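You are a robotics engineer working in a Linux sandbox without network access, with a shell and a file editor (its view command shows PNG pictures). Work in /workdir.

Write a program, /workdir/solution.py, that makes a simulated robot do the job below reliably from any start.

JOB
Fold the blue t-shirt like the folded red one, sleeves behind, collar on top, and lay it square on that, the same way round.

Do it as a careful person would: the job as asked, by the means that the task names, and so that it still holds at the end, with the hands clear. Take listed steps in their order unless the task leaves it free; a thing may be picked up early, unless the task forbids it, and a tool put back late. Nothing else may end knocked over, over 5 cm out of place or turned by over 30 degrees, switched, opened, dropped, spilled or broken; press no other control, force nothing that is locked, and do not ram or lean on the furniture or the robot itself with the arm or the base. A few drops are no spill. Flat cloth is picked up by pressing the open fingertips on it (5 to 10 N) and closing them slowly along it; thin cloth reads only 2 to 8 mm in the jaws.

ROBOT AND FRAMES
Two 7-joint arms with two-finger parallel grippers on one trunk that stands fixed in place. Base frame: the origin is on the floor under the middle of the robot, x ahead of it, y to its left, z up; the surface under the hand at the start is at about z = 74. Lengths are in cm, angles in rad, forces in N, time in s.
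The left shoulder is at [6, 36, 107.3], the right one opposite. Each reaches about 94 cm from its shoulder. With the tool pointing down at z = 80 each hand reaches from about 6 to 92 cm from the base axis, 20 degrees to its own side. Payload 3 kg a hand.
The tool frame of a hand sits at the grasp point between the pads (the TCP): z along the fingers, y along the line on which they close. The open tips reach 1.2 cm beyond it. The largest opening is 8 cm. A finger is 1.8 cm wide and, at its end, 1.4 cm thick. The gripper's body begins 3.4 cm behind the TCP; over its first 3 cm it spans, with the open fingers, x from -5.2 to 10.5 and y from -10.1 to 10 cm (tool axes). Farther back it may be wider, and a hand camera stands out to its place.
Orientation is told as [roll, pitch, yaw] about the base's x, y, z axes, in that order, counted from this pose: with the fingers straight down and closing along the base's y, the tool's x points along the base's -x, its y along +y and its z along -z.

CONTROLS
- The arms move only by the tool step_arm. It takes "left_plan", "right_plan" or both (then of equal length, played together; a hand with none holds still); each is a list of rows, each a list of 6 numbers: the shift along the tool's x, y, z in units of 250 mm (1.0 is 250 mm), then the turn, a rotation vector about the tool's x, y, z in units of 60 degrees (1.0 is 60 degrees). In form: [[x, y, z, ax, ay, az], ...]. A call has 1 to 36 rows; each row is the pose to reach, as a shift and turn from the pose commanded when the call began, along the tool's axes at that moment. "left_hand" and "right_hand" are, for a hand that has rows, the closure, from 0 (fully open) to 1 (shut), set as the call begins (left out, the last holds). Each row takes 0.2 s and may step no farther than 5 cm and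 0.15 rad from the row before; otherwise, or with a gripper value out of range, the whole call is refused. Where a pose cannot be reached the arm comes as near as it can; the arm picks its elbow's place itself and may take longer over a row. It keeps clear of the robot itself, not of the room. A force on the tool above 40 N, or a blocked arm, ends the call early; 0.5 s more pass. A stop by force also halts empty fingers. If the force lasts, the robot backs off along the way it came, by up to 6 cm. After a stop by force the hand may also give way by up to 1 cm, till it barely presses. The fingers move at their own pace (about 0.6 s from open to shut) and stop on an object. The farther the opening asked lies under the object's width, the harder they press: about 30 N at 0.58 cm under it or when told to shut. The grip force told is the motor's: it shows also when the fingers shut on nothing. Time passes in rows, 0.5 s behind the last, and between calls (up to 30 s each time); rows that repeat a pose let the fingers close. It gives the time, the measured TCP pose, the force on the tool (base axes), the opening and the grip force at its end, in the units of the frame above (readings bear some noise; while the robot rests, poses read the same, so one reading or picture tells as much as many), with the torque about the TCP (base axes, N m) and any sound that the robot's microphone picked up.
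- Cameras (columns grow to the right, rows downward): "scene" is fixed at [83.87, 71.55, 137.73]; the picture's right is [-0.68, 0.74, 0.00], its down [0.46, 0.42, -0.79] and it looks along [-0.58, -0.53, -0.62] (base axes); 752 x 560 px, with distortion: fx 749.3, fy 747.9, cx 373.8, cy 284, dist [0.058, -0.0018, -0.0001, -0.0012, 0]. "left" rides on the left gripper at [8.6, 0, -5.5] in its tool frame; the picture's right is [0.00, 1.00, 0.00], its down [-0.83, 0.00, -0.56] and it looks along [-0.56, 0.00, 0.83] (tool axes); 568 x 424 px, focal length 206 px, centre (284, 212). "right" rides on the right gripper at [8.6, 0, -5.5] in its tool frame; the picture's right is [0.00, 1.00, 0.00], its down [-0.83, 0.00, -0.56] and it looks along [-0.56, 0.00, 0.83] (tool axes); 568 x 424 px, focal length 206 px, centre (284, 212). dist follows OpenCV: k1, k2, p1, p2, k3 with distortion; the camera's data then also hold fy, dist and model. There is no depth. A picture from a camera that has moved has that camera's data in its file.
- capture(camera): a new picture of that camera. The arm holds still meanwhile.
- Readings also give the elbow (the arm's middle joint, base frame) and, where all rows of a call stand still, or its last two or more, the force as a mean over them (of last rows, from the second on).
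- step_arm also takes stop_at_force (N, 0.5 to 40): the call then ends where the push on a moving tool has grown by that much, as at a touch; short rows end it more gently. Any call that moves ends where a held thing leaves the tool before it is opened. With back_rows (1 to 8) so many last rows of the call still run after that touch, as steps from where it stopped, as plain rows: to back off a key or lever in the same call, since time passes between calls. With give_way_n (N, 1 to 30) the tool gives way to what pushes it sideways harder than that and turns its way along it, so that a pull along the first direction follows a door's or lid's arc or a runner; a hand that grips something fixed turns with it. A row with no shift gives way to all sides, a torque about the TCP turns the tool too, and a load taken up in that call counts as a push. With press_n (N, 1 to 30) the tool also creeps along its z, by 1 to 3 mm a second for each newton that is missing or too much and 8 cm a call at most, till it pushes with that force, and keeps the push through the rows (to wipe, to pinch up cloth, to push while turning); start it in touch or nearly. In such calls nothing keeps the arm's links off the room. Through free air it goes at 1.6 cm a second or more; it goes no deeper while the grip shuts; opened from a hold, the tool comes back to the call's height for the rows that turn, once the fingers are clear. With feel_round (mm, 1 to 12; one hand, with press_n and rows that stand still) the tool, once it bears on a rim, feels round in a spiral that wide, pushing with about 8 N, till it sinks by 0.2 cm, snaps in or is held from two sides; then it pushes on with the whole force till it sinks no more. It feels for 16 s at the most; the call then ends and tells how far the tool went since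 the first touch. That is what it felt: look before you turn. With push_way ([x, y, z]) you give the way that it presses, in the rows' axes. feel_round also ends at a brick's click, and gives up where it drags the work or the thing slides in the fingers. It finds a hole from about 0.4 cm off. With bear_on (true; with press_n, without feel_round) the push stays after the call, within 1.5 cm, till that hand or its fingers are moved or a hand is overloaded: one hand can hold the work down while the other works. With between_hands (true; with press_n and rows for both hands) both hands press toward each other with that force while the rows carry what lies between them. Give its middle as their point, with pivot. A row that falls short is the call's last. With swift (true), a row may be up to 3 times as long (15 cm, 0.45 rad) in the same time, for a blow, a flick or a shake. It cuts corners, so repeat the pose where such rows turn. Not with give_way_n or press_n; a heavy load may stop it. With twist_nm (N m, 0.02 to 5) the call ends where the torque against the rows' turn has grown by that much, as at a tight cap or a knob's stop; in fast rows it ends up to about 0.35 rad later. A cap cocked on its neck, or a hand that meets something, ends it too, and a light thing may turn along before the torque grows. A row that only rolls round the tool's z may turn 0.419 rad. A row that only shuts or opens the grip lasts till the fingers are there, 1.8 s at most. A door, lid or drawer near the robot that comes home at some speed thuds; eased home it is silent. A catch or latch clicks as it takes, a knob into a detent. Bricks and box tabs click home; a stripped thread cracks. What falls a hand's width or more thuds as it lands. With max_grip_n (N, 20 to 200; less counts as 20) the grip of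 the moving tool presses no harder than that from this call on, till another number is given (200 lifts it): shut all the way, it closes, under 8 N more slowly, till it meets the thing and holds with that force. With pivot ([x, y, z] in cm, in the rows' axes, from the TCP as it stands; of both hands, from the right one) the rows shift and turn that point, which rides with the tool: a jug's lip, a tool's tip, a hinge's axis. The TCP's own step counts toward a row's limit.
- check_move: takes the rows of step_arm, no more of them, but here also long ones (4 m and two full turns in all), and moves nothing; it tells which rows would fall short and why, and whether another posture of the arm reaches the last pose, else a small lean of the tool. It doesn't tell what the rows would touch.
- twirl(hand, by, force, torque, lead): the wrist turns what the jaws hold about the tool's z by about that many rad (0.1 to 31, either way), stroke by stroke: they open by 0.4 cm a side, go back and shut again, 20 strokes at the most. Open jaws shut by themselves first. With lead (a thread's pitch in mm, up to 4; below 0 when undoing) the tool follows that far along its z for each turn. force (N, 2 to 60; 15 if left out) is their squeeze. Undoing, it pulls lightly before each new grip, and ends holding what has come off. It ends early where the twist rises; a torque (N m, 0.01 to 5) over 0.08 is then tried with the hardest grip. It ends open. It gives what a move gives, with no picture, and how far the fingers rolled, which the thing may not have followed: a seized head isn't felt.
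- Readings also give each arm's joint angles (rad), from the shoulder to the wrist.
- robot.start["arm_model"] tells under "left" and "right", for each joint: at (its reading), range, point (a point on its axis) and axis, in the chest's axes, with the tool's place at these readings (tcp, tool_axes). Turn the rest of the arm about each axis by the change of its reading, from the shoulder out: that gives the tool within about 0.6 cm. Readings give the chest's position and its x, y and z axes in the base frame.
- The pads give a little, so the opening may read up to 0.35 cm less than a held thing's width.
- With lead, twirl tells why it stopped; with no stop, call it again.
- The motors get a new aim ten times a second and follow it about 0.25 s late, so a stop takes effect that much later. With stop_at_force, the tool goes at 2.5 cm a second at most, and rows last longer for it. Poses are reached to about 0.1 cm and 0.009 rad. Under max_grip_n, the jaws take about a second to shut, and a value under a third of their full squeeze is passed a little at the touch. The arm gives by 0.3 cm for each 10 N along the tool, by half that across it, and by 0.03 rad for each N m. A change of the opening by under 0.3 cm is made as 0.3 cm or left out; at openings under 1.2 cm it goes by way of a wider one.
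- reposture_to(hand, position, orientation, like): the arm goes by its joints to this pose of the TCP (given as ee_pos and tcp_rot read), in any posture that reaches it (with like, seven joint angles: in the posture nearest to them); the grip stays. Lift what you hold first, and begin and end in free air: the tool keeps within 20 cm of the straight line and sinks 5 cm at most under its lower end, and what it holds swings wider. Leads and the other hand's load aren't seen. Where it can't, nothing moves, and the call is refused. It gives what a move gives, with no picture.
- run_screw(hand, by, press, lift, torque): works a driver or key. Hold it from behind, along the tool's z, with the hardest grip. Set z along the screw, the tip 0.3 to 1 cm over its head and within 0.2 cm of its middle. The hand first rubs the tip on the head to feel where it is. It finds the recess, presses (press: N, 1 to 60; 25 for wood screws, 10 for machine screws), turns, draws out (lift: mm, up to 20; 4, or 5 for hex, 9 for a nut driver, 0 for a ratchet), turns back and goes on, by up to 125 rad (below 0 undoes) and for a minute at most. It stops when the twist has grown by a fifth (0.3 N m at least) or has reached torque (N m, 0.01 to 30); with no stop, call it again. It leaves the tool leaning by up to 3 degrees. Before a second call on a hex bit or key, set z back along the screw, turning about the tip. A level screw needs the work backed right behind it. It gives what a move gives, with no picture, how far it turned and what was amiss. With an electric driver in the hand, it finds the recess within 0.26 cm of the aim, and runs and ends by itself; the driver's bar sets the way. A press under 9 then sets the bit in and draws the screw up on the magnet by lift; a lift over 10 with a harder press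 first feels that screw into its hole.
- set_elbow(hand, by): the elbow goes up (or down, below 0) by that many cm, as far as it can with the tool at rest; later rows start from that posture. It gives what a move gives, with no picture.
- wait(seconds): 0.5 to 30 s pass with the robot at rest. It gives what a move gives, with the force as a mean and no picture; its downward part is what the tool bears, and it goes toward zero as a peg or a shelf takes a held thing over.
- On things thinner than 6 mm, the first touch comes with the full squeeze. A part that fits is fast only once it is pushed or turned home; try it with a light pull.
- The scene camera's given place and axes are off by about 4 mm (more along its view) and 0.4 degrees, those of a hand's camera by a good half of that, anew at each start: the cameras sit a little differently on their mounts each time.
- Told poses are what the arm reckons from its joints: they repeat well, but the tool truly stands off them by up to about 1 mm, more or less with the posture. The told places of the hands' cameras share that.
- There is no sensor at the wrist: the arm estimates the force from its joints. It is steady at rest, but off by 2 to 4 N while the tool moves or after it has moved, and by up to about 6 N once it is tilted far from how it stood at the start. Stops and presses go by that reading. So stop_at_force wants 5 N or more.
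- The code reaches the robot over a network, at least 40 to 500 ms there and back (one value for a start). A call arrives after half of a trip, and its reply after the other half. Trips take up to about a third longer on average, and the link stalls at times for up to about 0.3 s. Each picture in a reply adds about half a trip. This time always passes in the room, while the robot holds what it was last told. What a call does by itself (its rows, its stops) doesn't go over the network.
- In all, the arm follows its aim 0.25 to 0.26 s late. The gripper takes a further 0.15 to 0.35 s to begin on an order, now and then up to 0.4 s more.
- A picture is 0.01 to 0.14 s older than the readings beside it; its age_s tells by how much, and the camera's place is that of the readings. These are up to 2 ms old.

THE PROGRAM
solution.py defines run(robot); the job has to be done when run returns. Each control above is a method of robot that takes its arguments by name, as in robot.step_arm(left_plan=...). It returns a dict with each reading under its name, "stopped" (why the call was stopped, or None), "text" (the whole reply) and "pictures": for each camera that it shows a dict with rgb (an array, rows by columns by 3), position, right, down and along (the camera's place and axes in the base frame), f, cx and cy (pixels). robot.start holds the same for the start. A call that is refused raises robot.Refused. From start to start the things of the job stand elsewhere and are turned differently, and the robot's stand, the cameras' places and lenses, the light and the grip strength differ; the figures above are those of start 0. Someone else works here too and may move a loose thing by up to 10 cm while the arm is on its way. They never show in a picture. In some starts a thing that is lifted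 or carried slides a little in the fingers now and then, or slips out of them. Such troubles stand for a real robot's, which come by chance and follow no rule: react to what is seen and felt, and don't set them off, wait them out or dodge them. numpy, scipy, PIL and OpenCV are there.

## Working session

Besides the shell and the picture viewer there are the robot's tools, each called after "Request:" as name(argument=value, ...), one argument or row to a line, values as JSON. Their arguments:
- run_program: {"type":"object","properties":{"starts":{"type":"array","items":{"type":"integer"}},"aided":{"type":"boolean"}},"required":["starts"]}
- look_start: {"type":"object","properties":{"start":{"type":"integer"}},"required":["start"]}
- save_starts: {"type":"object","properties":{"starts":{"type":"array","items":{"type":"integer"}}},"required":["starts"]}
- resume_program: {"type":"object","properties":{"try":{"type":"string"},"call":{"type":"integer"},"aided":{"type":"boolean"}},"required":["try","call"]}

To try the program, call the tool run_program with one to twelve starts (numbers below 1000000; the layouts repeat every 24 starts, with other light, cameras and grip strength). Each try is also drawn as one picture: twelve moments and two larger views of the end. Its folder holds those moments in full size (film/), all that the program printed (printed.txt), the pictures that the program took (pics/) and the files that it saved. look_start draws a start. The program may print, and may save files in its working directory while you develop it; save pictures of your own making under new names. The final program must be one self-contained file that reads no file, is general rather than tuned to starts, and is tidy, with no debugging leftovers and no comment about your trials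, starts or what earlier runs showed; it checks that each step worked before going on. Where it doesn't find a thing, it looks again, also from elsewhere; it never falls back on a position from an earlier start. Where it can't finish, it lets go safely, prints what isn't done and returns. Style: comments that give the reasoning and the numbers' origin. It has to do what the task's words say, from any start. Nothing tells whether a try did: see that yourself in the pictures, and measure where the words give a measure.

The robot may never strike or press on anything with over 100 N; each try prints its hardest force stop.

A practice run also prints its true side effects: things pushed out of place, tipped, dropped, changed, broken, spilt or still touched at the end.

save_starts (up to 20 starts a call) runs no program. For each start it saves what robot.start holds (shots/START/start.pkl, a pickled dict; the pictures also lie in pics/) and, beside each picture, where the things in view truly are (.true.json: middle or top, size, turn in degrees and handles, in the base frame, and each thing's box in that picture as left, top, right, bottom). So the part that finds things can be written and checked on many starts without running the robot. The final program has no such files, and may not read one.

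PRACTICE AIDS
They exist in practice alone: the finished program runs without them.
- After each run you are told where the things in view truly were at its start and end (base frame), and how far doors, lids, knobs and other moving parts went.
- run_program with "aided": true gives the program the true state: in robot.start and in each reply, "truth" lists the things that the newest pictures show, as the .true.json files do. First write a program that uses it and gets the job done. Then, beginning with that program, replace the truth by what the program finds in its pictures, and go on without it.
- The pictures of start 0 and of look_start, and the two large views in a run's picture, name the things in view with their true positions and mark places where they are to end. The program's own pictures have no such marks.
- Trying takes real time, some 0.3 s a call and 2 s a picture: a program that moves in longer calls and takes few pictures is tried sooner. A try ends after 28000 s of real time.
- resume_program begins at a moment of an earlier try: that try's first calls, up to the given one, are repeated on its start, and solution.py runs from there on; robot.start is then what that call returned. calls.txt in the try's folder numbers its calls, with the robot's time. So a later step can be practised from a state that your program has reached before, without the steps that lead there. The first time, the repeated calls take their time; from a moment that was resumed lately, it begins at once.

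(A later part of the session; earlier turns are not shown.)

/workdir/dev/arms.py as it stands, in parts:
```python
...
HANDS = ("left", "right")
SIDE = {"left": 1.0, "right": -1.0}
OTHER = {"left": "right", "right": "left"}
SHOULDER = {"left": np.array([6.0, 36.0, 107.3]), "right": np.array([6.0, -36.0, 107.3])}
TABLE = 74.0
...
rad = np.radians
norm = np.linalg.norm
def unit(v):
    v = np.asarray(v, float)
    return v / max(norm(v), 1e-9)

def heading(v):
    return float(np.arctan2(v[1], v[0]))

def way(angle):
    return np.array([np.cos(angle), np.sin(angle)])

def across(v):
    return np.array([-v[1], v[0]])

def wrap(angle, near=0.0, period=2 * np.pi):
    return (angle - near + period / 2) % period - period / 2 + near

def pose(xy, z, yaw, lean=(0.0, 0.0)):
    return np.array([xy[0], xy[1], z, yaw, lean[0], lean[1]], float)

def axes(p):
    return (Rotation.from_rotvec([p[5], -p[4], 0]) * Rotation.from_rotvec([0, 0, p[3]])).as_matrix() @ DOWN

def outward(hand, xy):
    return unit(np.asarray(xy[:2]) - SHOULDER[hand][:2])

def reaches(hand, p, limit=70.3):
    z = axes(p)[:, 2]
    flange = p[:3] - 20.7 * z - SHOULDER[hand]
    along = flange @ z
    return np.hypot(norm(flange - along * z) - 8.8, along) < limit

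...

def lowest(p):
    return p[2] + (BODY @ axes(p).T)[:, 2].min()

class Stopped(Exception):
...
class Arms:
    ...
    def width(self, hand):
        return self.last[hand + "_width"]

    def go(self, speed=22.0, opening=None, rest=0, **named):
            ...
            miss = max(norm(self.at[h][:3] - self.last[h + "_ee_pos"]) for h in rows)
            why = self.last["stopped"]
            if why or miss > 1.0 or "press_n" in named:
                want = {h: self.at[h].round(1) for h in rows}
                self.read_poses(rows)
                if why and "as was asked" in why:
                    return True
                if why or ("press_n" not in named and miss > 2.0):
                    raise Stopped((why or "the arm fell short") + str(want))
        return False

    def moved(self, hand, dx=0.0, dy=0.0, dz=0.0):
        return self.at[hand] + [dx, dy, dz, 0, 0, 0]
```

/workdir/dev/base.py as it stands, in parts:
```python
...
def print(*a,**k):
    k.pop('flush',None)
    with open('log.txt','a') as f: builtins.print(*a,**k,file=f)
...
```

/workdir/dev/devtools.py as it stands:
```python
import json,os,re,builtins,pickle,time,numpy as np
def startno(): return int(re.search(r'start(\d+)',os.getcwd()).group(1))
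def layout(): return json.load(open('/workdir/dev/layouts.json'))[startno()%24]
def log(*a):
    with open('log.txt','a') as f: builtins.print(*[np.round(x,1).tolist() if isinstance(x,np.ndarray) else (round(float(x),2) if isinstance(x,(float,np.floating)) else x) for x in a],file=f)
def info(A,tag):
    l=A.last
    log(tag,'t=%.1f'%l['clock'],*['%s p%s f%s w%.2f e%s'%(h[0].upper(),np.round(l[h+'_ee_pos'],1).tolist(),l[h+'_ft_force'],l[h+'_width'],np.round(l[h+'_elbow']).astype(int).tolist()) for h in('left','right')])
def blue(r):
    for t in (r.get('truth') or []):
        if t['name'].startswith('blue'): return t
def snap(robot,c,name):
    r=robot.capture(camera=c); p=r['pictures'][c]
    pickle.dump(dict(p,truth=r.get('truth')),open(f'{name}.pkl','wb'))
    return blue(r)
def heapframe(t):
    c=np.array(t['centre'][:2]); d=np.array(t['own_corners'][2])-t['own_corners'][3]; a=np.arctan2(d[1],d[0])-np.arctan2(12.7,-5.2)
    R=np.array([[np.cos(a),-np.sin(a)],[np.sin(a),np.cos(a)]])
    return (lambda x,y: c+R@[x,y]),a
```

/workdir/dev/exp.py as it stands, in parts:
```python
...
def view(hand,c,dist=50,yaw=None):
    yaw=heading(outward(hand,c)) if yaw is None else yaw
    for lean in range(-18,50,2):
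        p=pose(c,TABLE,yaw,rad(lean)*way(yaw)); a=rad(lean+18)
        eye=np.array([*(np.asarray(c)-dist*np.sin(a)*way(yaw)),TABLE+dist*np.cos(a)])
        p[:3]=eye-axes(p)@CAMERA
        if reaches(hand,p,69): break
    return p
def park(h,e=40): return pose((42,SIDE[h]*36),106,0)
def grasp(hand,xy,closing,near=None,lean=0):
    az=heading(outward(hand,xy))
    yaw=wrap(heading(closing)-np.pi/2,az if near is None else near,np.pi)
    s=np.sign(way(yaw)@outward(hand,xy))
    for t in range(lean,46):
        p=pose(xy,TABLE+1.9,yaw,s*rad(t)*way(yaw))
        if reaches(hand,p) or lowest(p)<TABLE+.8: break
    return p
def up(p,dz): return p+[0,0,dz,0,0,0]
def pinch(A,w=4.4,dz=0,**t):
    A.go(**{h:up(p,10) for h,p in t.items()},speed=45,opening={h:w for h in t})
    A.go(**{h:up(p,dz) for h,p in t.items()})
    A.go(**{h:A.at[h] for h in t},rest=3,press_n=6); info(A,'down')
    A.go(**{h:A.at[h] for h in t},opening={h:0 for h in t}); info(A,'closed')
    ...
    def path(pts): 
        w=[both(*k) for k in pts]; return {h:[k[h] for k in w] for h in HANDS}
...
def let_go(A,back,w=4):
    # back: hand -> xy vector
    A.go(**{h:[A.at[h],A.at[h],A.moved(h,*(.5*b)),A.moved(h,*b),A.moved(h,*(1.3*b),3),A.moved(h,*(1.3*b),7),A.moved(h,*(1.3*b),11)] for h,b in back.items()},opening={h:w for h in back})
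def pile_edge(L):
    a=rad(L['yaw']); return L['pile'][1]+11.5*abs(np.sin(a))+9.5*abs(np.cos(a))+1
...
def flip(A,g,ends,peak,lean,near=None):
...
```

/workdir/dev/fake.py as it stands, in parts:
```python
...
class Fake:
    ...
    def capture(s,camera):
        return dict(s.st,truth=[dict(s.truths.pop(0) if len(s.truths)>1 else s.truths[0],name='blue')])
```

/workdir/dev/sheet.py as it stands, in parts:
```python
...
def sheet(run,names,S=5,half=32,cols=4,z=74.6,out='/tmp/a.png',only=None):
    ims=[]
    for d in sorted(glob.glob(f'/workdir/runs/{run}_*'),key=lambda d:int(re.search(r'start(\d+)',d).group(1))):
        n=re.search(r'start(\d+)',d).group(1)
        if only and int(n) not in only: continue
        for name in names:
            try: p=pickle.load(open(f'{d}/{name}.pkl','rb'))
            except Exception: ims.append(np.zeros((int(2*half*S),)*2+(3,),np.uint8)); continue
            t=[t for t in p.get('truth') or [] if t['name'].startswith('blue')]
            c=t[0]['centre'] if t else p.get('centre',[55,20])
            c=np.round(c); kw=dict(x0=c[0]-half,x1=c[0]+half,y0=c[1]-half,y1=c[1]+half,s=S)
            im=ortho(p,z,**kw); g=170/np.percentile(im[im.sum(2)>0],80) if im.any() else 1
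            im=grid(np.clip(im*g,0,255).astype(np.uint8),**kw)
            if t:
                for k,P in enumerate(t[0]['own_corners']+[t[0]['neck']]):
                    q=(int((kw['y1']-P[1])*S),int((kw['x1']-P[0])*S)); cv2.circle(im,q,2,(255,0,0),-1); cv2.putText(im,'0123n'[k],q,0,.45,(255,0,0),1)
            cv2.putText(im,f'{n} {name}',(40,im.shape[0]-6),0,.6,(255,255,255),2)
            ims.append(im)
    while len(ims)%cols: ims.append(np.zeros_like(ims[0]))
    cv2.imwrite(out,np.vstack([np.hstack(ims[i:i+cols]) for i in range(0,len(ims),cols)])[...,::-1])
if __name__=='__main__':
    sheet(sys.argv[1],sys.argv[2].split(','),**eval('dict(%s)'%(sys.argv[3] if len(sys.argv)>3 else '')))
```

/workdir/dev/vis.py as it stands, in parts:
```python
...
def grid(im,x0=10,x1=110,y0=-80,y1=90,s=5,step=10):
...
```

View /tmp/a.png

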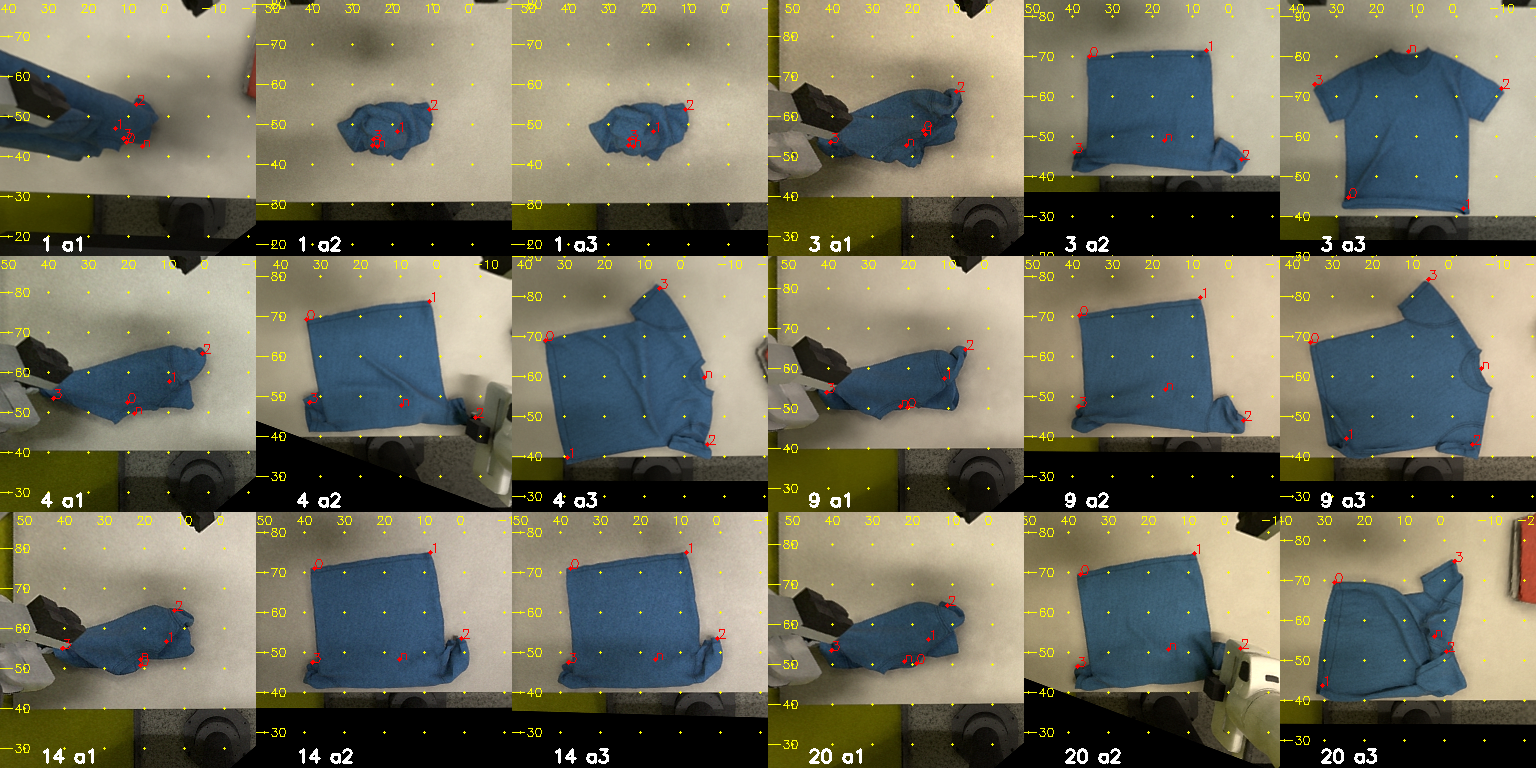

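```bash
cd /workdir; cat > dev/eyes.py <<'E'
from arms import *
PX = 4.0
X_FAR, Y_LEFT, MAP = 120.0, 100.0, (440, 720)
FREE_ROWS = 0.62

def to_xy(cells):
    cells = np.asarray(cells, float)
    return np.stack([X_FAR - cells[..., 1] / PX, Y_LEFT - cells[..., 0] / PX], -1)

def to_cell(xy):
    xy = np.asarray(xy, float)
    return np.stack([Y_LEFT - xy[..., 1], X_FAR - xy[..., 0]], -1) * PX

GRID = to_xy(np.stack(np.meshgrid(np.arange(MAP[1]), np.arange(MAP[0])), -1))

def project(picture, points):
    d = np.asarray(points, float) - picture["position"]
    depth = np.maximum(d @ picture["along"], 1e-3)
    x, y = d @ picture["right"] / depth, d @ picture["down"] / depth
    if "dist" in picture:
        k1, k2, p1, p2, k3 = picture["dist"]
        r2 = np.minimum(x * x + y * y, 4.0)
        g = 1 + k1 * r2 + k2 * r2 ** 2 + k3 * r2 ** 3
        x, y = x * g + 2 * p1 * x * y + p2 * (r2 + 2 * x * x), y * g + p1 * (r2 + 2 * y * y) + 2 * p2 * x * y
    return np.stack([picture["f"] * x + picture["cx"], picture.get("fy", picture["f"]) * y + picture["cy"]], -1)

def plan_view(picture, z, grid=GRID):
    uv = np.clip(project(picture, np.dstack([grid, np.full(grid.shape[:2], z)])), -9, 9999).astype(np.float32)
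    rgb = cv2.remap(np.asarray(picture["rgb"], np.float32), uv, None, cv2.INTER_LINEAR)
    rows, columns = picture["rgb"].shape[:2]
    seen = (uv >= 1).all(-1) & (uv[..., 0] < columns - 2) & (uv[..., 1] < FREE_ROWS * rows)
    return rgb, seen

def disc(radius):
    n = 2 * int(round(radius * PX)) + 1
    return cv2.getStructuringElement(cv2.MORPH_ELLIPSE, (n, n))

def largest(mask):
    n, labels, stats, _ = cv2.connectedComponentsWithStats(mask.astype(np.uint8))
    return labels == 1 + np.argmax(stats[1:, 4]) if n > 1 else np.zeros(mask.shape, bool)

def blue_mask(rgb, seen):
    r, g, b = cv2.GaussianBlur(rgb, (0, 0), 0.8).transpose(2, 0, 1)
    mask = ((b - r) / (b + r + 10) > 0.13) & (b > g) & seen
    return largest(cv2.morphologyEx(mask.astype(np.uint8), cv2.MORPH_OPEN, disc(0.3)))

def resample(corners, step):
    ring = np.vstack([corners, corners[:1]])
    run = np.r_[0, np.cumsum(norm(np.diff(ring, axis=0), axis=1))]
    at = np.arange(step / 2, run[-1], step)
    return np.stack([np.interp(at, run, ring[:, k]) for k in (0, 1)], -1), np.searchsorted(run, at) - 1

def normals(ring, span):
    t = np.roll(ring, -span, 0) - np.roll(ring, span, 0)
    turning = np.sign(cv2.contourArea(ring.astype(np.float32), True))
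    return turning * np.stack([t[:, 1], -t[:, 0]], -1) / np.maximum(norm(t, axis=1), 1e-9)[:, None]

def outline(mask):
    rings, _ = cv2.findContours(mask.astype(np.uint8), cv2.RETR_EXTERNAL, cv2.CHAIN_APPROX_NONE)
    ring = resample(to_xy(max(rings, key=len)[:, 0]), 0.5)[0]
    return ring, normals(ring, 3)

HALF = [("collar", 0.0, 1.4), ("collar", 4.8, 0.0), ("shoulder", 6.0, 1.0), ("shoulder", 13.0, 4.3), ("sleeve", 23.8, 10.7),
        ("sleeve", 19.2, 18.4), ("side", 15.6, 17.5), ("hem", 15.5, 42.5), ("hem", 0.0, 42.5)]
CORNERS = np.array([(-s, v) for _, v, s in HALF] + [(-s, -v) for _, v, s in HALF[-2:0:-1]])
EDGES = [(name, 1) for name, _, _ in HALF[:-1]] + [(name, -1) for name, _, _ in HALF[-2::-1]]
PATTERN, PATTERN_EDGE = resample(CORNERS, 1.0)
PATTERN_NORMALS = normals(PATTERN, 1)

def turned(points, angle):
    c, s = np.cos(angle), np.sin(angle)
    return np.asarray(points) @ np.array([[c, s], [-s, c]])

class Fit:
    def __init__(self, ring, facing, origin, angle):
        for gate in (3.0, 2.0, 1.5, 1.0, 1.0, 0.8, 0.8):
            p, n = origin + turned(PATTERN, angle), turned(PATTERN_NORMALS, angle)
            gap = norm(p[:, None] - ring, axis=2) + 9 * (n @ facing.T < 0.87)
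            self.hit = gap.min(1) < gate
            q, p, n = ring[gap.argmin(1)][self.hit], p[self.hit], n[self.hit]
            if len(p) < 8:
                break
            lever = p - p.mean(0)
            A = np.c_[n, (lever[:, 0] * n[:, 1] - lever[:, 1] * n[:, 0]) / 15]
            step = np.linalg.solve(A.T @ A + np.eye(3) * 0.3, A.T @ ((q - p) * n).sum(1))
            origin, angle = p.mean(0) + step[:2] + turned(origin - p.mean(0), step[2] / 15), angle + step[2] / 15
        self.origin, self.angle = origin, wrap(angle)
        self.up, self.left = way(angle), across(way(angle))

    def at(self, s, v):
        return self.origin - s * self.up + v * self.left

    def own(self, xy):
        d = np.asarray(xy) - self.origin
        return np.stack([-d @ self.up, d @ self.left], -1)

    def shows(self, name, *sides):
        return self.hit[[EDGES[e][0] == name and EDGES[e][1] in (sides or (1, -1)) for e in PATTERN_EDGE]].mean()

    def mask(self):
        out = np.zeros(MAP, np.uint8)
        cv2.fillPoly(out, [np.round(to_cell(self.origin + turned(CORNERS, self.angle))).astype(np.int32)], 1)
        return out

def fit_pattern(mask):
    ring, facing = outline(mask)
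    guesses = []
    for angle in rad(np.arange(0, 360, 6)):
        i, j = np.nonzero(turned(PATTERN_NORMALS, angle) @ facing.T > 0.97)
        middles = ring[j] - turned(PATTERN[i] - PATTERN.mean(0), angle)
        votes, xs, ys = np.histogram2d(*middles.T, bins=[c + np.arange(-40, 41) for c in ring.mean(0)])
        votes = cv2.GaussianBlur(votes, (0, 0), 1.0)
        a, b = np.unravel_index(votes.argmax(), votes.shape)
        guesses.append((votes.max(), np.array([xs[a], ys[b]]) + 0.5 - turned(PATTERN.mean(0), angle), angle))
    fits = [Fit(ring, facing, origin, angle) for _, origin, angle in sorted(guesses, key=lambda g: -g[0])[:16]]
    for fit in fits:
        fit.stray = (mask & (cv2.dilate(fit.mask(), disc(1.0)) == 0)).sum() / PX ** 2
    return max(fits, key=lambda fit: fit.hit.sum() - 0.1 * fit.stray)
E
cat > dev/tfit.py <<'E'
import sys,glob,pickle,re,time; sys.path.insert(0,'/workdir/dev')
from eyes import *
def draw(f,fitit=True,half=32):
    p=pickle.load(open(f,'rb')); rgb,seen=plan_view(p,74.5); m=blue_mask(rgb,seen)
    im=np.clip(rgb*170/np.percentile(rgb[seen],80)*np.where(seen,1,.5)[...,None],0,255).astype(np.uint8).copy()
    if not m.any(): return np.zeros((int(2*half*PX),)*2+(3,),np.uint8)
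    ring,_=outline(m)
    for q in to_cell(ring).round().astype(int): im[q[1],q[0]]=(255,255,0)
    txt=''
    if fitit:
        t=time.time(); F=fit_pattern(m)
        for q,h in zip(to_cell(F.origin+turned(PATTERN,F.angle)).round().astype(int),F.hit): cv2.circle(im,tuple(map(int,q)),1,(0,255,0) if h else (255,0,0),-1)
        txt='%d s%d'%(F.hit.sum(),F.stray)
    c=to_cell((ring.max(0)+ring.min(0))/2); n=int(2*half*PX)
    im=cv2.getRectSubPix(im,(n,n),tuple(map(float,c.round())))
    cv2.putText(im,re.sub(r'.*runs/|start|.pkl','',f)+' '+txt,(4,n-6),0,.5,(255,255,255),2)
    return im
def tile(ims,cols,out='/tmp/a.png'):
    while len(ims)%cols: ims.append(np.zeros_like(ims[0]))
    cv2.imwrite(out,np.vstack([np.hstack(ims[i:i+cols]) for i in range(0,len(ims),cols)])[...,::-1])
if __name__=='__main__':
    fs=[f for g in sys.argv[1:] for f in sorted(glob.glob('/workdir/runs/'+g+'.pkl'))]
    tile([draw(f) for f in fs],6)
E
time python3 dev/tfit.py '008_start[1369]/a[23]' '007_start[349]/a[23]' '007_start20/a3' '008_start1[38]/a3' '008_start3/b2r' '008_start9/b2[rl]'
```

```text
real	0m5.310s
user	0m4.687s
sys	0m0.372s
```

View /tmp/a.png

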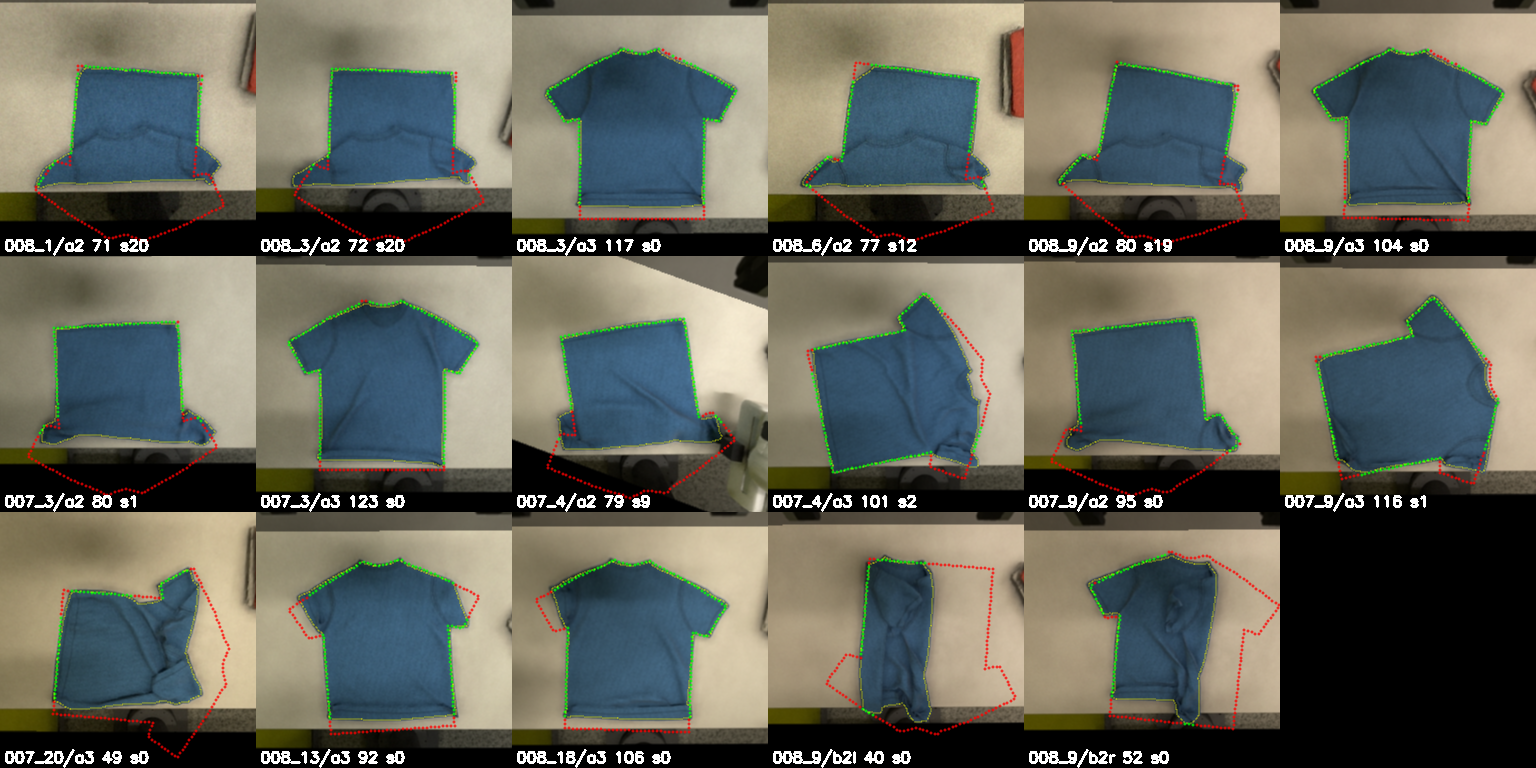

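```bash
cd /workdir; python3 - <<'E'
import pickle,numpy as np
s=pickle.load(open('shots/3/start.pkl','rb'))
m=s['arm_model']['left']
print(m if not isinstance(m,dict) else {k:(v if k!='joints' else None) for k,v in m.items()})
for j in (m['joints'] if isinstance(m,dict) and 'joints' in m else []): print(j)
E
grep -h -A1 STOP runs/008_*/log.txt | cut -c1-330
```

```text
{'at': [0.08098, -0.07854, 0.09826, 2.26334, 0.00942, 0.95592, 0.17314], 'range': [[-2.86234, 2.86234], [-1.72788, 1.72788], [-2.86234, 2.86234], [0.10472, 3.03687], [-2.86234, 2.86234], [-0.57596, 3.12414], [-3.64774, 2.07694]], 'point': [[6.0, 36.0, 0.0], [6.0, 36.0, 0.0], [3.53, 36.2, 31.5], [11.62, 34.73, 32.15], [47.2, 28.42, 16.75], [47.2, 28.42, 16.75], [55.87, 26.9, 6.06]], 'axis': [[0.0, 0.0, -1.0], [0.081, 0.9967, 0.0], [0.0782, -0.0064, -0.9969], [0.178, 0.984, 0.0077], [-0.8049, 0.1411, 0.5765], [0.1726, 0.985, 0.0], [-0.0004, 0.0001, 1.0]], 'slides': [False, False, False, False, False, False, False], 'tcp': [55.87, 26.9, -3.94], 'tool_axes': [[-1.0, 0.0004, -0.0004], [0.0004, 1.0, -0.0001], [0.0004, -0.0001, -1.0]]}
STOP stopped in row 2 (left hand): the held thing left the tool; the commanded pose is now the measured one{'left': array([ 50. ,  64.4, 112. ,  -0.5,   0. ,   0. ]), 'right': array([ 50. ,  14.4, 112. ,   0.9,   0. ,   0. ])}
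at stop t=40.3 L p[49.8, 63.4, 112.0] f[1.4, -1.4, 0.2] w0.00 e[10, 38, 140] R p[50.0, 15.5, 111.9] f[1.3, 0.2, -0.6] w0.39 e[21, -23, 133]
--
STOP the arm fell short{'left': array([31.4, 27.2, 88.3, -0.8,  0.3,  0. ]), 'right': array([31.4, -2.7, 88.3,  0.8,  0.3,  0. ])}
at stop t=60.3 L p[31.3, 27.4, 81.3] f[1.2, 0.7, -0.1] w4.02 e[11, 23, 137] R p[31.4, -2.9, 84.3] f[1.8, 0.7, -1.2] w4.04 e[13, -27, 138]
--
STOP the arm fell short{'left': array([ 63.5,  18.5, 114.1,   0. ,  -0.3,   0. ]), 'right': array([ 42., -36., 106.,   0.,   0.,   0.])}
at stop t=73.0 L p[42.3, 31.8, 93.9] f[-1.2, 0.6, 0.7] w7.97 e[14, 29, 138] R p[38.7, -13.4, 95.4] f[-1.1, 2.0, -0.6] w8.00 e[6, -40, 140]
--
STOP stopped in row 3 (left hand): the arm was blocked (upper arm on something outside); the commanded pose is now the measured one{'left': array([40.6, -2.9, 85.9, -0.9,  0.2, -0.3]), 'right': array([ 65.6, -13. ,  85.9,  -0.2,   0. ,   0. ])}
at stop t=62.0 L p[57.0, 4.2, 104.4] f[1.2, -1.4, 0.9] w4.00 e[33, 46, 122] R p[50.3, -27.6, 98.6] f[0.8, -0.9, 0.7] w4.00 e[11, -45, 138]
--
STOP the arm fell short{'left': array([ 58.5,  24.4, 114.1,   0. ,  -0.3,   0. ]), 'right': array([ 42., -36., 106.,   0.,   0.,   0.])}
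at stop t=68.3 L p[38.1, 36.7, 94.7] f[-0.6, 0.6, -0.1] w7.96 e[11, 40, 139] R p[35.1, -6.7, 94.2] f[1.8, 0.3, -0.7] w8.00 e[7, -36, 140]
--
STOP stopped in row 11 (left hand): the arm was blocked (forearm on something outside); the commanded pose is now the measured one{'left': array([48. ,  6.1, 77.2, -0.7,  0.3, -0.4]), 'right': array([73.8, 14.2, 77. ,  0.1,  0.4,  0.1])}
at stop t=79.0 L p[48.1, 4.4, 79.1] f[0.3, -2.6, -0.6] w0.35 e[34, 51, 116] R p[73.7, 10.5, 81.5] f[-1.6, -1.0, -0.4] w0.35 e[32, -18, 115]
--
STOP the arm fell short{'left': array([ 66. ,   8.8, 110.3,   0. ,  -0.3,   0. ]), 'right': array([ 42., -36., 106.,   0.,   0.,   0.])}
at stop t=85.0 L p[42.6, 6.9, 88.2] f[-0.9, 0.5, -1.5] w7.99 e[-9, 7, 114] R p[64.7, 5.9, 90.3] f[-0.5, 0.1, -0.6] w7.99 e[23, -14, 125]
--
STOP the arm fell short{'left': array([ 58.5,  12.1, 114.1,   0. ,  -0.3,   0. ]), 'right': array([ 42., -36., 106.,   0.,   0.,   0.])}
at stop t=66.1 L p[32.2, 25.8, 88.2] f[0.0, 0.4, 0.5] w8.01 e[8, 30, 139] R p[33.5, -9.0, 91.9] f[0.3, 0.6, -0.1] w7.96 e[11, -40, 139]
```

```bash
cd /workdir; python3 - <<'E'
s=open('dev/arms.py').read()
old=s[s.index('def reaches('):s.index('def lowest(')]
new='''def stretch(hand, p):
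    z = axes(p)[:, 2]
    flange = p[:3] - 20.7 * z - SHOULDER[hand]
    along = flange @ z
    return np.hypot(norm(flange - along * z) - 8.8, along)

def reaches(hand, p, limit=70.3):
    return stretch(hand, p) < limit

def within_reach(hand, p):
    q = p.copy()
    while not reaches(hand, q) and norm(q[4:]) < rad(72):
        q[4:] += rad(1) * outward(hand, p)
    while stretch(hand, q) < 23.5 and norm(q[4:]) < rad(72):
        q[4:] -= rad(1) * outward(hand, p)
    return q

'''
s=s.replace(old,new).replace('raise Stopped((why or "the arm fell short") + str(want))','raise Stopped((why or "the arm fell short") + str(want) + self.last["text"][:400])')
open('dev/arms.py','w').write(s)
E
cat > dev/exp2.py <<'E'
from exp import *
from eyes import *
def look(A,robot,h,c,name,dist=46,yaw=0,z=74.5,others=True):
    mv={h:view(h,c,dist,yaw)}
    if others: mv[OTHER[h]]=park(OTHER[h])
    A.go(**mv,speed=45,opening={k:8 for k in mv})
    r=robot.capture(camera=h); p=r['pictures'][h]
    pickle.dump(dict(p,truth=r.get('truth')),open(f'{name}.pkl','wb')); info(A,name); log('   ',blue(r))
    return blue_mask(*plan_view(p,z))
def spread2(A,e,yc,hang,yaws,margin=4):
    d=norm(A.at['left'][:2]-A.at['right'][:2])-3
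    def both(X,Z,lean=0): return {h:pose((X,yc+SIDE[h]*d/2),Z,yaws[h],(rad(lean),0)) for h in HANDS}
    def path(pts): 
        w=[both(*k) for k in pts]; return {h:[k[h] for k in w] for h in HANDS}
    d=max(d,27)
    x0=max(e+12,50); top=TABLE+hang+6
    w=both(x0,top)
    A.go(**{h:[up(A.at[h],12),w[h]] for h in HANDS}); info(A,'up')
    A.go(left=A.moved('left',dy=7),right=A.moved('right',dy=-7),stop_at_force=5)
    d=A.at['left'][1]-A.at['right'][1]-1.5; info(A,'stretched'); log('span',d)
    far=min(e+hang+5,86)
    A.go(**path([(far,top-3),(far-.25*hang,TABLE+.72*hang),(e+.5*hang,TABLE+.42*hang),(e+margin+7,TABLE+6,10),(e+margin+3,TABLE+2.8,15)]),speed=70)
    A.go(**path([(e+margin,TABLE+2.6,15)])); info(A,'laid')
def to_side(A,robot,v):
    L=layout(); e=L['edge']; yc=min(max(pile_edge(L)+27,14),L['wall']-36)
    H,a=heapframe(blue(robot.start))
    g=grasp('right',H(0,-10),way(a+np.pi/2))
    A.go(left=pose((40,max(38,yc+12)),110,0),right=up(g,22),speed=45)
    pinch(A,dz=.8,right=g)
    S=SHOULDER['right'][:2]; pa=rad(L['yaw'])
    az=max([rad(36)]+[heading(q-S)+10/norm(q-S) for q in [np.array(L['pile'][:2])+k*11.5*way(pa)+9.5*across(way(pa)) for k in(-1,1)]])
    Q=lambda r,z:pose(S+r*way(az),z,az+rad(30))
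    A.go(right=[up(A.at['right'],16),Q(74,122)],rest=1); info(A,'hang')
    A.go(right=[Q(84,121),Q(80,114),Q(64,98),Q(48,87),Q(37,85)],speed=20)
    A.go(left=view('left',S+70*way(az),40),speed=45)
    t=snap(robot,'left','a1')
    q=np.array(t['own_corners'][2][:2]); q=q+2*unit(A.at['right'][:2]-q)
    pinch(A,dz=.5,left=grasp('left',q,way(az)))
    spread2(A,e,yc,32,dict(left=rad(-30),right=rad(50)),3)
    let_go(A,dict(left=np.array([-1.,0])))
    A.go(right=A.moved('right',dy=-6,dz=2))
    F=fit_pattern(look(A,robot,'left',(e+22,yc),'a2',others=False))
    sg=-np.sign(F.left[1])
    g=grasp('left',F.at(41,sg*14.5),F.left if v%2 else unit(sg*F.left-F.up))
    pinch(A,w=4.4,left=g)
    ys=min(max(pile_edge(L)+24,8),L['wall']-30)
    spread2(A,e,ys,42,dict(left=rad(-70),right=rad(70)),3)
    let_go(A,{h:np.array([-1.5,0]) for h in HANDS})
    return look(A,robot,'left',(e+24,ys),'a3')
def flap(A,F,mask,sg,e,width,drag,w=4.4):
    # sg: side of the shirt (sign of v)
    ring=F.own(outline(mask)[0]); ring[:,1]*=sg
    sl=ring[(ring[:,0]>11)&(ring[:,0]<17)]; tip=sl[sl[:,1].argmax()]
    ss=13.5; ve=sl[abs(sl[:,0]-ss)<1][:,1].max()
    hm=ring[(ring[:,0]>39)&(ring[:,0]<41.2)][:,1].max()
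    log('edges',ve,hm)
    pts=[(ss,ve-1.2,width[0]),(40.3,hm-.8,width[1])]
    hands=['right','left'] if F.up[1]<0 else ['left','right']
    g={h:grasp(h,F.at(s,sg*v),F.left,near=-SIDE[h]*rad(90)) for h,(s,v,_) in zip(hands,pts)}
    pinch(A,w=w,**g)
    out=sg*F.left
    A.go(**{h:A.moved(h,*(drag*out),1.0) for h in g})
    ends={h:A.at[h][:2]-out*(2*(v-w/2-f)-1.0) for h,(s,v,f) in zip(hands,pts)}
    flip(A,g,ends,.8,0)
    let_go(A,{h:-out*1.5 for h in g})
def folds(A,robot,mask,v):
    L=layout(); e=L['edge']
    F=fit_pattern(mask); log('fit',F.origin,np.degrees(F.angle),F.hit.sum())
    near=-np.sign(F.left[0]); width=[(9,9),(9,8)][v//2%2]
    drag=float(np.clip(F.at(13.5,-near*21)[0]-70,1,11))
    flap(A,F,mask,near,e,width,drag)
    mask=look(A,robot,'left',F.at(22,0)-[drag,0],'b1',40)
    G=Fit(*outline(mask),F.origin+near*F.left*(drag+2),F.angle); log('fit',G.origin,np.degrees(G.angle),G.hit.sum())
    flap(A,G,mask,-near,e,width,0.5)
    return look(A,robot,'left',G.at(22,0),'b2',36,z=75)
def strip(mask,hint):
    P=GRID[mask]; c=P.mean(0); u=np.linalg.eigh(np.cov(P.T))[1][:,1]; u*=np.sign(u@hint)
    a=(P-c)@u; b=(P-c)@across(u); mid=abs(b)<4
    return c,u,a[mid].min(),a[mid].max(),b
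def half(A,robot,mask,v):
    c,u,lo,hi,b=strip(mask,(0,-1)); log('strip',c,u,lo,hi,b.min(),b.max()); Ln=hi-lo
    if v<2:
        if v==0: g=grasp('left',c+u*(lo+1),u); held=3.2; pinch(A,w=4.4,left=g); D=2*(Ln-22-held)-1.5
        else: g=grasp('left',c+u*(lo+2),across(u),near=-rad(90)); held=2.9; pinch(A,w=7,left=g); D=2*(Ln-22-held)-1.5+.9*2
        flip(A,{'left':g},{'left':A.at['left'][:2]+u*D},.85,20); let_go(A,dict(left=u*1.5),w=4.4 if v==0 else 7)
        cc=c+u*10
    else:
        g=grasp('right',c+u*(hi-2),u); held=4.2; pinch(A,w=4.4,right=g); D=2*(22-held)-1.5
        flip(A,{'right':g},{'right':A.at['right'][:2]-u*D},.85,20); let_go(A,dict(right=-u*2.5)); cc=c-u*10
    return look(A,robot,'left',cc,'c1',32,z=75.5),u*(1 if v<2 else -1)
def carry(A,robot,mask,u,flipped):
    L=layout(); pa=rad(L['yaw']); pu=way(pa); pc=np.array(L['pile'][:2])
    P=GRID[mask]; (cx,cy),(w,h),ang=cv2.minAreaRect(P.astype(np.float32)); c=np.array([cx,cy]); u=way(wrap(rad(ang),heading(u),np.pi/2))
    a=(P-c)@u; lo=a[abs((P-c)@across(u))<3].min(); log('packet',c,u,w,h)
    turn=wrap(heading(-pu)-heading(u if flipped else -u))
    A.go(left=park('left'),speed=45)
    g=grasp('right',c+u*(lo+1.2),u); pinch(A,w=5.5,dz=1,right=g)
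    p=A.at['right']; 
    A.go(right=[A.moved('right',*(u*3),10),A.moved('right',*(u*9),19),A.moved('right',*(u*14),32)],speed=18); info(A,'packet up')
    yaw=p[3]+turn
    Q=lambda a,z,lean=0:pose(pc+pu*a,78.2+z,yaw,rad(lean)*pu)
    A.go(right=Q(10.5,30),speed=18,rest=3); info(A,'over pile')
    A.go(right=[Q(10.5,22.5),Q(6,20,5),Q(0,16.5,12),Q(-5.5,10.5,22),Q(-9,5,32),Q(-10.5,2.5,38)],speed=12,rest=1); info(A,'on pile')
    A.go(right=[A.at['right']],rest=3,opening=dict(right=4))
    A.go(right=[A.moved('right',*(-pu*3),2.5),A.moved('right',*(-pu*4),10)])
    look(A,robot,'right',pc,'d1',36,z=79.5,yaw=pa)
E
cat > solution.py <<'E'
import sys; sys.path.insert(0,'/workdir/dev')
from exp2 import *
def run(robot):
    A=Arms(robot); v=startno()%4; w=startno()%3
    try:
        m=to_side(A,robot,v)
        m=folds(A,robot,m,v)
        m,u=half(A,robot,m,w)
        carry(A,robot,m,u,w<2)
    except Stopped as e:
        log('STOP',e); info(A,'at stop')
E
```

```text
(no output)
```

Request:
run_program(
  starts=[1,2,3,4,5,6,7,8,9,10,11,12],
  aided=true,
)

```text
start 1: the program ran to its end; ended at 66 s after 34 calls; force stops 1, the hardest at 40 N; side effects: wash tee is still touched; picture: runs/009_start1/film.png
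truly, at the start (base frame, cm): blue t-shirt middle [60.5, 14.6, 76.8], its own corners (two of the hem, then the upper outer ends) [[57.2, 10.6, 74.2], [57.8, 16.8, 74.2], [53.6, 17.8, 75.0], [63.6, 8.4, 74.1]], the middle of its top edge [65.8, 17.9, 75.5], 20% lying open; folded red t-shirt middle [63.4, -27.6, 77.1], turned -103.0 degrees; folded cream t-shirt middle [64.3, -27.7, 75.0], turned -105.0 degrees
truly, at the end (base frame, cm): blue t-shirt middle [46.3, 8.7, 74.6], its own corners (two of the hem, then the upper outer ends) [[30.9, 25.3, 74.4], [57.0, 26.9, 75.8], [71.3, -1.0, 74.5], [26.5, 3.6, 72.6]], the middle of its top edge [49.3, 8.1, 74.2], 69% lying open; folded red t-shirt middle [63.4, -27.6, 77.1], turned -103.0 degrees; folded cream t-shirt middle [64.3, -27.7, 75.0], turned -105.0 degrees

start 2: the program ran to its end; ended at 70 s after 34 calls; force stops 1, the hardest at 44 N; side effects: wash tee is still touched; picture: runs/009_start2/film.png
truly, at the start (base frame, cm): blue t-shirt middle [61.5, 13.4, 76.8], its own corners (two of the hem, then the upper outer ends) [[56.7, 11.5, 74.2], [60.1, 16.6, 74.2], [56.8, 19.5, 75.0], [61.3, 6.5, 74.1]], the middle of its top edge [67.7, 13.9, 75.5], 20% lying open; folded red t-shirt middle [65.1, -17.5, 77.1], turned -119.0 degrees; folded cream t-shirt middle [66.0, -17.2, 75.0], turned -122.0 degrees
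truly, at the end (base frame, cm): blue t-shirt middle [47.2, 19.4, 74.8], its own corners (two of the hem, then the upper outer ends) [[30.3, 34.7, 75.4], [60.5, 31.3, 75.9], [70.5, 7.5, 74.4], [35.3, 17.9, 76.8]], the middle of its top edge [49.2, 15.0, 75.1], 63% lying open; folded red t-shirt middle [65.1, -17.5, 77.1], turned -119.0 degrees; folded cream t-shirt middle [66.0, -17.2, 75.0], turned -122.0 degrees

start 3: the program crashed; ended at 85 s after 41 calls; force stops 0; side effects: wash tee on the floor; picture: runs/009_start3/film.png
truly, at the start (base frame, cm): blue t-shirt middle [63.0, 0.7, 76.8], its own corners (two of the hem, then the upper outer ends) [[60.0, -3.5, 74.2], [60.0, 2.7, 74.2], [55.8, 3.4, 75.0], [66.5, -5.2, 74.1]], the middle of its top edge [67.9, 4.5, 75.5], 21% lying open; folded red t-shirt middle [58.6, -35.4, 77.1], turned -109.0 degrees; folded cream t-shirt middle [59.5, -35.1, 75.0], turned -112.0 degrees
truly, at the end (base frame, cm): blue t-shirt middle [40.8, 13.3, 1.2], its own corners (two of the hem, then the upper outer ends) [[28.3, 27.8, 0.2], [19.6, 12.2, 0.2], [39.3, -8.7, 1.2], [52.6, 29.4, 0.1]], the middle of its top edge [43.2, 5.8, 0.2], 53% lying open; folded red t-shirt middle [58.6, -35.4, 77.1], turned -109.0 degrees; folded cream t-shirt middle [59.5, -35.1, 75.0], turned -112.0 degrees
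Traceback (most recent call last):
  File "solution.py", line 7, in run
    m=folds(A,robot,m,v)
  File "/workdir/dev/exp2.py", line 74, in folds
    flap(A,G,mask,-near,e,width,0.5)
    ~~~~^^^^^^^^^^^^^^^^^^^^^^^^^^^^
  File "/workdir/dev/exp2.py", line 53, in flap
    sl=ring[(ring[:,0]>11)&(ring[:,0]<17)]; tip=sl[sl[:,1].argmax()]
                                                   ~~~~~~~~~~~~~~^^
ValueError: attempt to get argmax of an empty sequence

start 4: the program ran to its end; ended at 81 s after 37 calls; force stops 0; side effects: wash tee is still touched; picture: runs/009_start4/film.png
truly, at the start (base frame, cm): blue t-shirt middle [68.9, -3.3, 76.8], its own corners (two of the hem, then the upper outer ends) [[64.5, -6.0, 74.2], [67.0, -0.4, 74.2], [63.4, 2.0, 75.0], [69.8, -10.1, 74.1]], the middle of its top edge [75.0, -1.9, 75.5], 21% lying open; folded red t-shirt middle [60.8, -30.1, 77.1], turned -68.0 degrees; folded cream t-shirt middle [61.6, -29.3, 75.0], turned -71.0 degrees
truly, at the end (base frame, cm): blue t-shirt middle [52.2, 5.3, 74.2], its own corners (two of the hem, then the upper outer ends) [[35.4, 22.3, 75.6], [63.0, 26.2, 75.3], [77.0, -5.5, 75.1], [38.5, 2.7, 66.8]], the middle of its top edge [55.7, 1.1, 75.4], 69% lying open; folded cream t-shirt middle [61.6, -29.3, 75.0], turned -71.0 degrees; folded red t-shirt middle [60.8, -30.1, 77.1], turned -68.0 degrees

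start 5: the program ran to its end; ended at 86 s after 39 calls; force stops 0; side effects: none; picture: runs/009_start5/film.png
truly, at the start (base frame, cm): blue t-shirt middle [69.5, 9.6, 76.8], its own corners (two of the hem, then the upper outer ends) [[65.8, 6.0, 74.2], [67.0, 12.0, 74.2], [62.9, 13.4, 75.0], [72.0, 3.1, 74.1]], the middle of its top edge [75.0, 12.4, 75.5], 20% lying open; folded red t-shirt middle [73.7, -31.2, 77.1], turned -88.0 degrees; folded cream t-shirt middle [74.7, -30.7, 75.0], turned -90.0 degrees
truly, at the end (base frame, cm): blue t-shirt middle [50.3, 8.4, 73.5], its own corners (two of the hem, then the upper outer ends) [[37.5, 22.9, 63.9], [59.4, 30.4, 75.2], [75.7, 0.4, 74.8], [38.7, 2.9, 64.2]], the middle of its top edge [52.5, 5.5, 74.2], 60% lying open

start 6: the program ran to its end; ended at 68 s after 36 calls; force stops 1, the hardest at 41 N; side effects: wash tee is still touched; picture: runs/009_start6/film.png
truly, at the start (base frame, cm): blue t-shirt middle [60.2, 5.6, 76.8], its own corners (two of the hem, then the upper outer ends) [[56.9, 1.7, 74.2], [57.5, 7.8, 74.2], [53.3, 8.9, 75.0], [63.2, -0.6, 74.1]], the middle of its top edge [65.5, 8.9, 75.5], 20% lying open; folded red t-shirt middle [59.9, -25.6, 77.1], turned -91.0 degrees; folded cream t-shirt middle [60.9, -25.4, 75.0], turned -94.0 degrees
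truly, at the end (base frame, cm): blue t-shirt middle [47.4, 6.0, 74.7], its own corners (two of the hem, then the upper outer ends) [[29.4, 22.3, 74.3], [58.6, 27.6, 74.5], [72.7, -3.7, 74.3], [36.7, -2.4, 76.4]], the middle of its top edge [49.5, 5.2, 74.2], 67% lying open; folded red t-shirt middle [59.9, -25.6, 77.1], turned -91.0 degrees; folded cream t-shirt middle [60.9, -25.4, 75.0], turned -94.0 degrees

start 7: the program ran to its end; ended at 81 s after 37 calls; force stops 1, the hardest at 40 N; side effects: wash tee is still touched; picture: runs/009_start7/film.png
truly, at the start (base frame, cm): blue t-shirt middle [66.7, -0.3, 76.8], its own corners (two of the hem, then the upper outer ends) [[62.9, -3.8, 74.2], [64.2, 2.2, 74.2], [60.2, 3.7, 75.0], [69.0, -6.8, 74.1]], the middle of its top edge [72.3, 2.4, 75.5], 20% lying open; folded red t-shirt middle [65.9, -38.1, 77.1], turned -88.0 degrees; folded cream t-shirt middle [66.9, -37.6, 75.0], turned -90.0 degrees
truly, at the end (base frame, cm): blue t-shirt middle [55.5, 8.9, 74.7], its own corners (two of the hem, then the upper outer ends) [[40.9, 27.2, 74.7], [66.2, 30.5, 75.1], [80.3, 0.5, 74.7], [43.4, 3.5, 78.1]], the middle of its top edge [57.1, 5.0, 74.2], 67% lying open; folded cream t-shirt middle [66.9, -37.6, 75.0], turned -90.0 degrees; folded red t-shirt middle [65.9, -38.1, 77.1], turned -88.0 degrees

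start 8: the program ran to its end; ended at 50 s after 23 calls; force stops 1, the hardest at 40 N; side effects: wash pile is still touched; wash tee is still touched; picture: runs/009_start8/film.png
truly, at the start (base frame, cm): blue t-shirt middle [68.9, 18.3, 76.8], its own corners (two of the hem, then the upper outer ends) [[65.6, 14.3, 74.2], [66.2, 20.5, 74.2], [62.0, 21.5, 75.0], [72.0, 12.1, 74.1]], the middle of its top edge [74.2, 21.7, 75.5], 20% lying open; folded red t-shirt middle [63.1, -24.1, 77.1], turned -75.0 degrees; folded cream t-shirt middle [64.1, -22.9, 75.0], turned -77.0 degrees
truly, at the end (base frame, cm): blue t-shirt middle [54.0, 6.8, 74.5], its own corners (two of the hem, then the upper outer ends) [[73.3, -8.0, 74.8], [71.2, 22.4, 74.7], [44.3, 28.8, 69.4], [49.9, -13.7, 74.1]], the middle of its top edge [56.1, 9.9, 74.6], 64% lying open; folded cream t-shirt middle [64.1, -22.9, 75.0], turned -77.0 degrees; folded red t-shirt middle [63.1, -24.2, 77.1], turned -75.0 degrees

start 9: the program ran to its end; ended at 74 s after 33 calls; force stops 0; side effects: pressed on wall right with the arm or base; picture: runs/009_start9/film.png
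truly, at the start (base frame, cm): blue t-shirt middle [65.0, 3.7, 76.8], its own corners (two of the hem, then the upper outer ends) [[60.1, 2.1, 74.2], [63.8, 7.0, 74.2], [60.8, 10.1, 75.0], [64.3, -3.2, 74.1]], the middle of its top edge [71.2, 3.7, 75.5], 20% lying open; folded red t-shirt middle [68.3, -34.3, 77.1], turned -64.0 degrees; folded cream t-shirt middle [69.0, -33.8, 75.0], turned -66.0 degrees
truly, at the end (base frame, cm): blue t-shirt middle [56.5, 5.4, 74.7], its own corners (two of the hem, then the upper outer ends) [[37.6, 20.8, 71.9], [67.5, 27.7, 75.2], [81.7, -3.3, 75.2], [46.5, -2.5, 77.0]], the middle of its top edge [58.1, 1.8, 74.2], 70% lying open; folded red t-shirt middle [68.3, -34.3, 77.1], turned -64.0 degrees; folded cream t-shirt middle [69.0, -33.8, 75.0], turned -66.0 degrees

start 10: the program ran to its end; ended at 72 s after 36 calls; force stops 1, the hardest at 40 N; side effects: wash tee is still touched; picture: runs/009_start10/film.png
truly, at the start (base frame, cm): blue t-shirt middle [66.2, 1.9, 76.8], its own corners (two of the hem, then the upper outer ends) [[61.7, -0.5, 74.2], [64.5, 5.0, 74.2], [61.0, 7.5, 75.0], [66.7, -5.0, 74.1]], the middle of its top edge [72.4, 3.0, 75.5], 20% lying open; folded red t-shirt middle [53.5, -25.6, 77.1], turned -63.0 degrees; folded cream t-shirt middle [54.2, -25.1, 75.0], turned -65.0 degrees
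truly, at the end (base frame, cm): blue t-shirt middle [52.9, 9.6, 74.7], its own corners (two of the hem, then the upper outer ends) [[37.1, 26.6, 75.0], [64.5, 31.0, 75.0], [77.8, -0.9, 75.6], [41.8, 2.7, 76.8]], the middle of its top edge [55.6, 7.6, 74.2], 68% lying open; folded cream t-shirt middle [54.2, -25.1, 75.0], turned -65.0 degrees; folded red t-shirt middle [53.5, -25.6, 77.1], turned -63.0 degrees

start 11: the program crashed; ended at 83 s after 41 calls; force stops 0; side effects: wash tee on the floor; picture: runs/009_start11/film.png
truly, at the start (base frame, cm): blue t-shirt middle [64.8, 3.3, 76.8], its own corners (two of the hem, then the upper outer ends) [[62.5, -1.3, 74.2], [61.6, 4.8, 74.2], [57.3, 4.8, 75.0], [69.2, -2.0, 74.1]], the middle of its top edge [69.1, 7.8, 75.5], 20% lying open; folded red t-shirt middle [64.7, -31.8, 77.1], turned -116.0 degrees; folded cream t-shirt middle [65.6, -31.4, 75.0], turned -119.0 degrees
truly, at the end (base frame, cm): blue t-shirt middle [31.3, 3.0, 1.5], its own corners (two of the hem, then the upper outer ends) [[18.8, 25.1, 1.3], [14.3, 5.1, 7.0], [24.6, -18.3, 1.0], [41.7, 14.2, 0.1]], the middle of its top edge [47.6, -7.0, 0.2], 73% lying open; folded red t-shirt middle [64.7, -31.8, 77.1], turned -116.0 degrees; folded cream t-shirt middle [65.6, -31.4, 75.0], turned -119.0 degrees
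Traceback (most recent call last):
  File "solution.py", line 7, in run
    m=folds(A,robot,m,v)
  File "/workdir/dev/exp2.py", line 74, in folds
    flap(A,G,mask,-near,e,width,0.5)
    ~~~~^^^^^^^^^^^^^^^^^^^^^^^^^^^^
  File "/workdir/dev/exp2.py", line 53, in flap
    sl=ring[(ring[:,0]>11)&(ring[:,0]<17)]; tip=sl[sl[:,1].argmax()]
                                                   ~~~~~~~~~~~~~~^^
ValueError: attempt to get argmax of an empty sequence

start 12: the program ran to its end; ended at 5 s after 3 calls; force stops 1, the hardest at 40 N; side effects: wash tee is still touched; picture: runs/009_start12/film.png
truly, at the start (base frame, cm): blue t-shirt middle [66.1, -3.4, 76.8], its own corners (two of the hem, then the upper outer ends) [[61.9, -6.3, 74.2], [64.1, -0.5, 74.2], [60.3, 1.6, 75.0], [67.4, -10.1, 74.1]], the middle of its top edge [72.1, -1.5, 75.5], 20% lying open; folded red t-shirt middle [74.7, -28.1, 77.1], turned -113.0 degrees; folded cream t-shirt middle [75.6, -27.7, 75.0], turned -115.0 degrees
truly, at the end (base frame, cm): blue t-shirt middle [66.1, -3.4, 76.7], its own corners (two of the hem, then the upper outer ends) [[61.9, -6.3, 74.2], [64.1, -0.5, 74.2], [60.3, 1.6, 75.0], [67.4, -10.1, 74.1]], the middle of its top edge [72.1, -1.6, 75.5], 20% lying open; folded red t-shirt middle [75.0, -28.2, 77.1], turned -112.0 degrees; folded cream t-shirt middle [75.8, -27.8, 75.0], turned -115.0 degrees
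```

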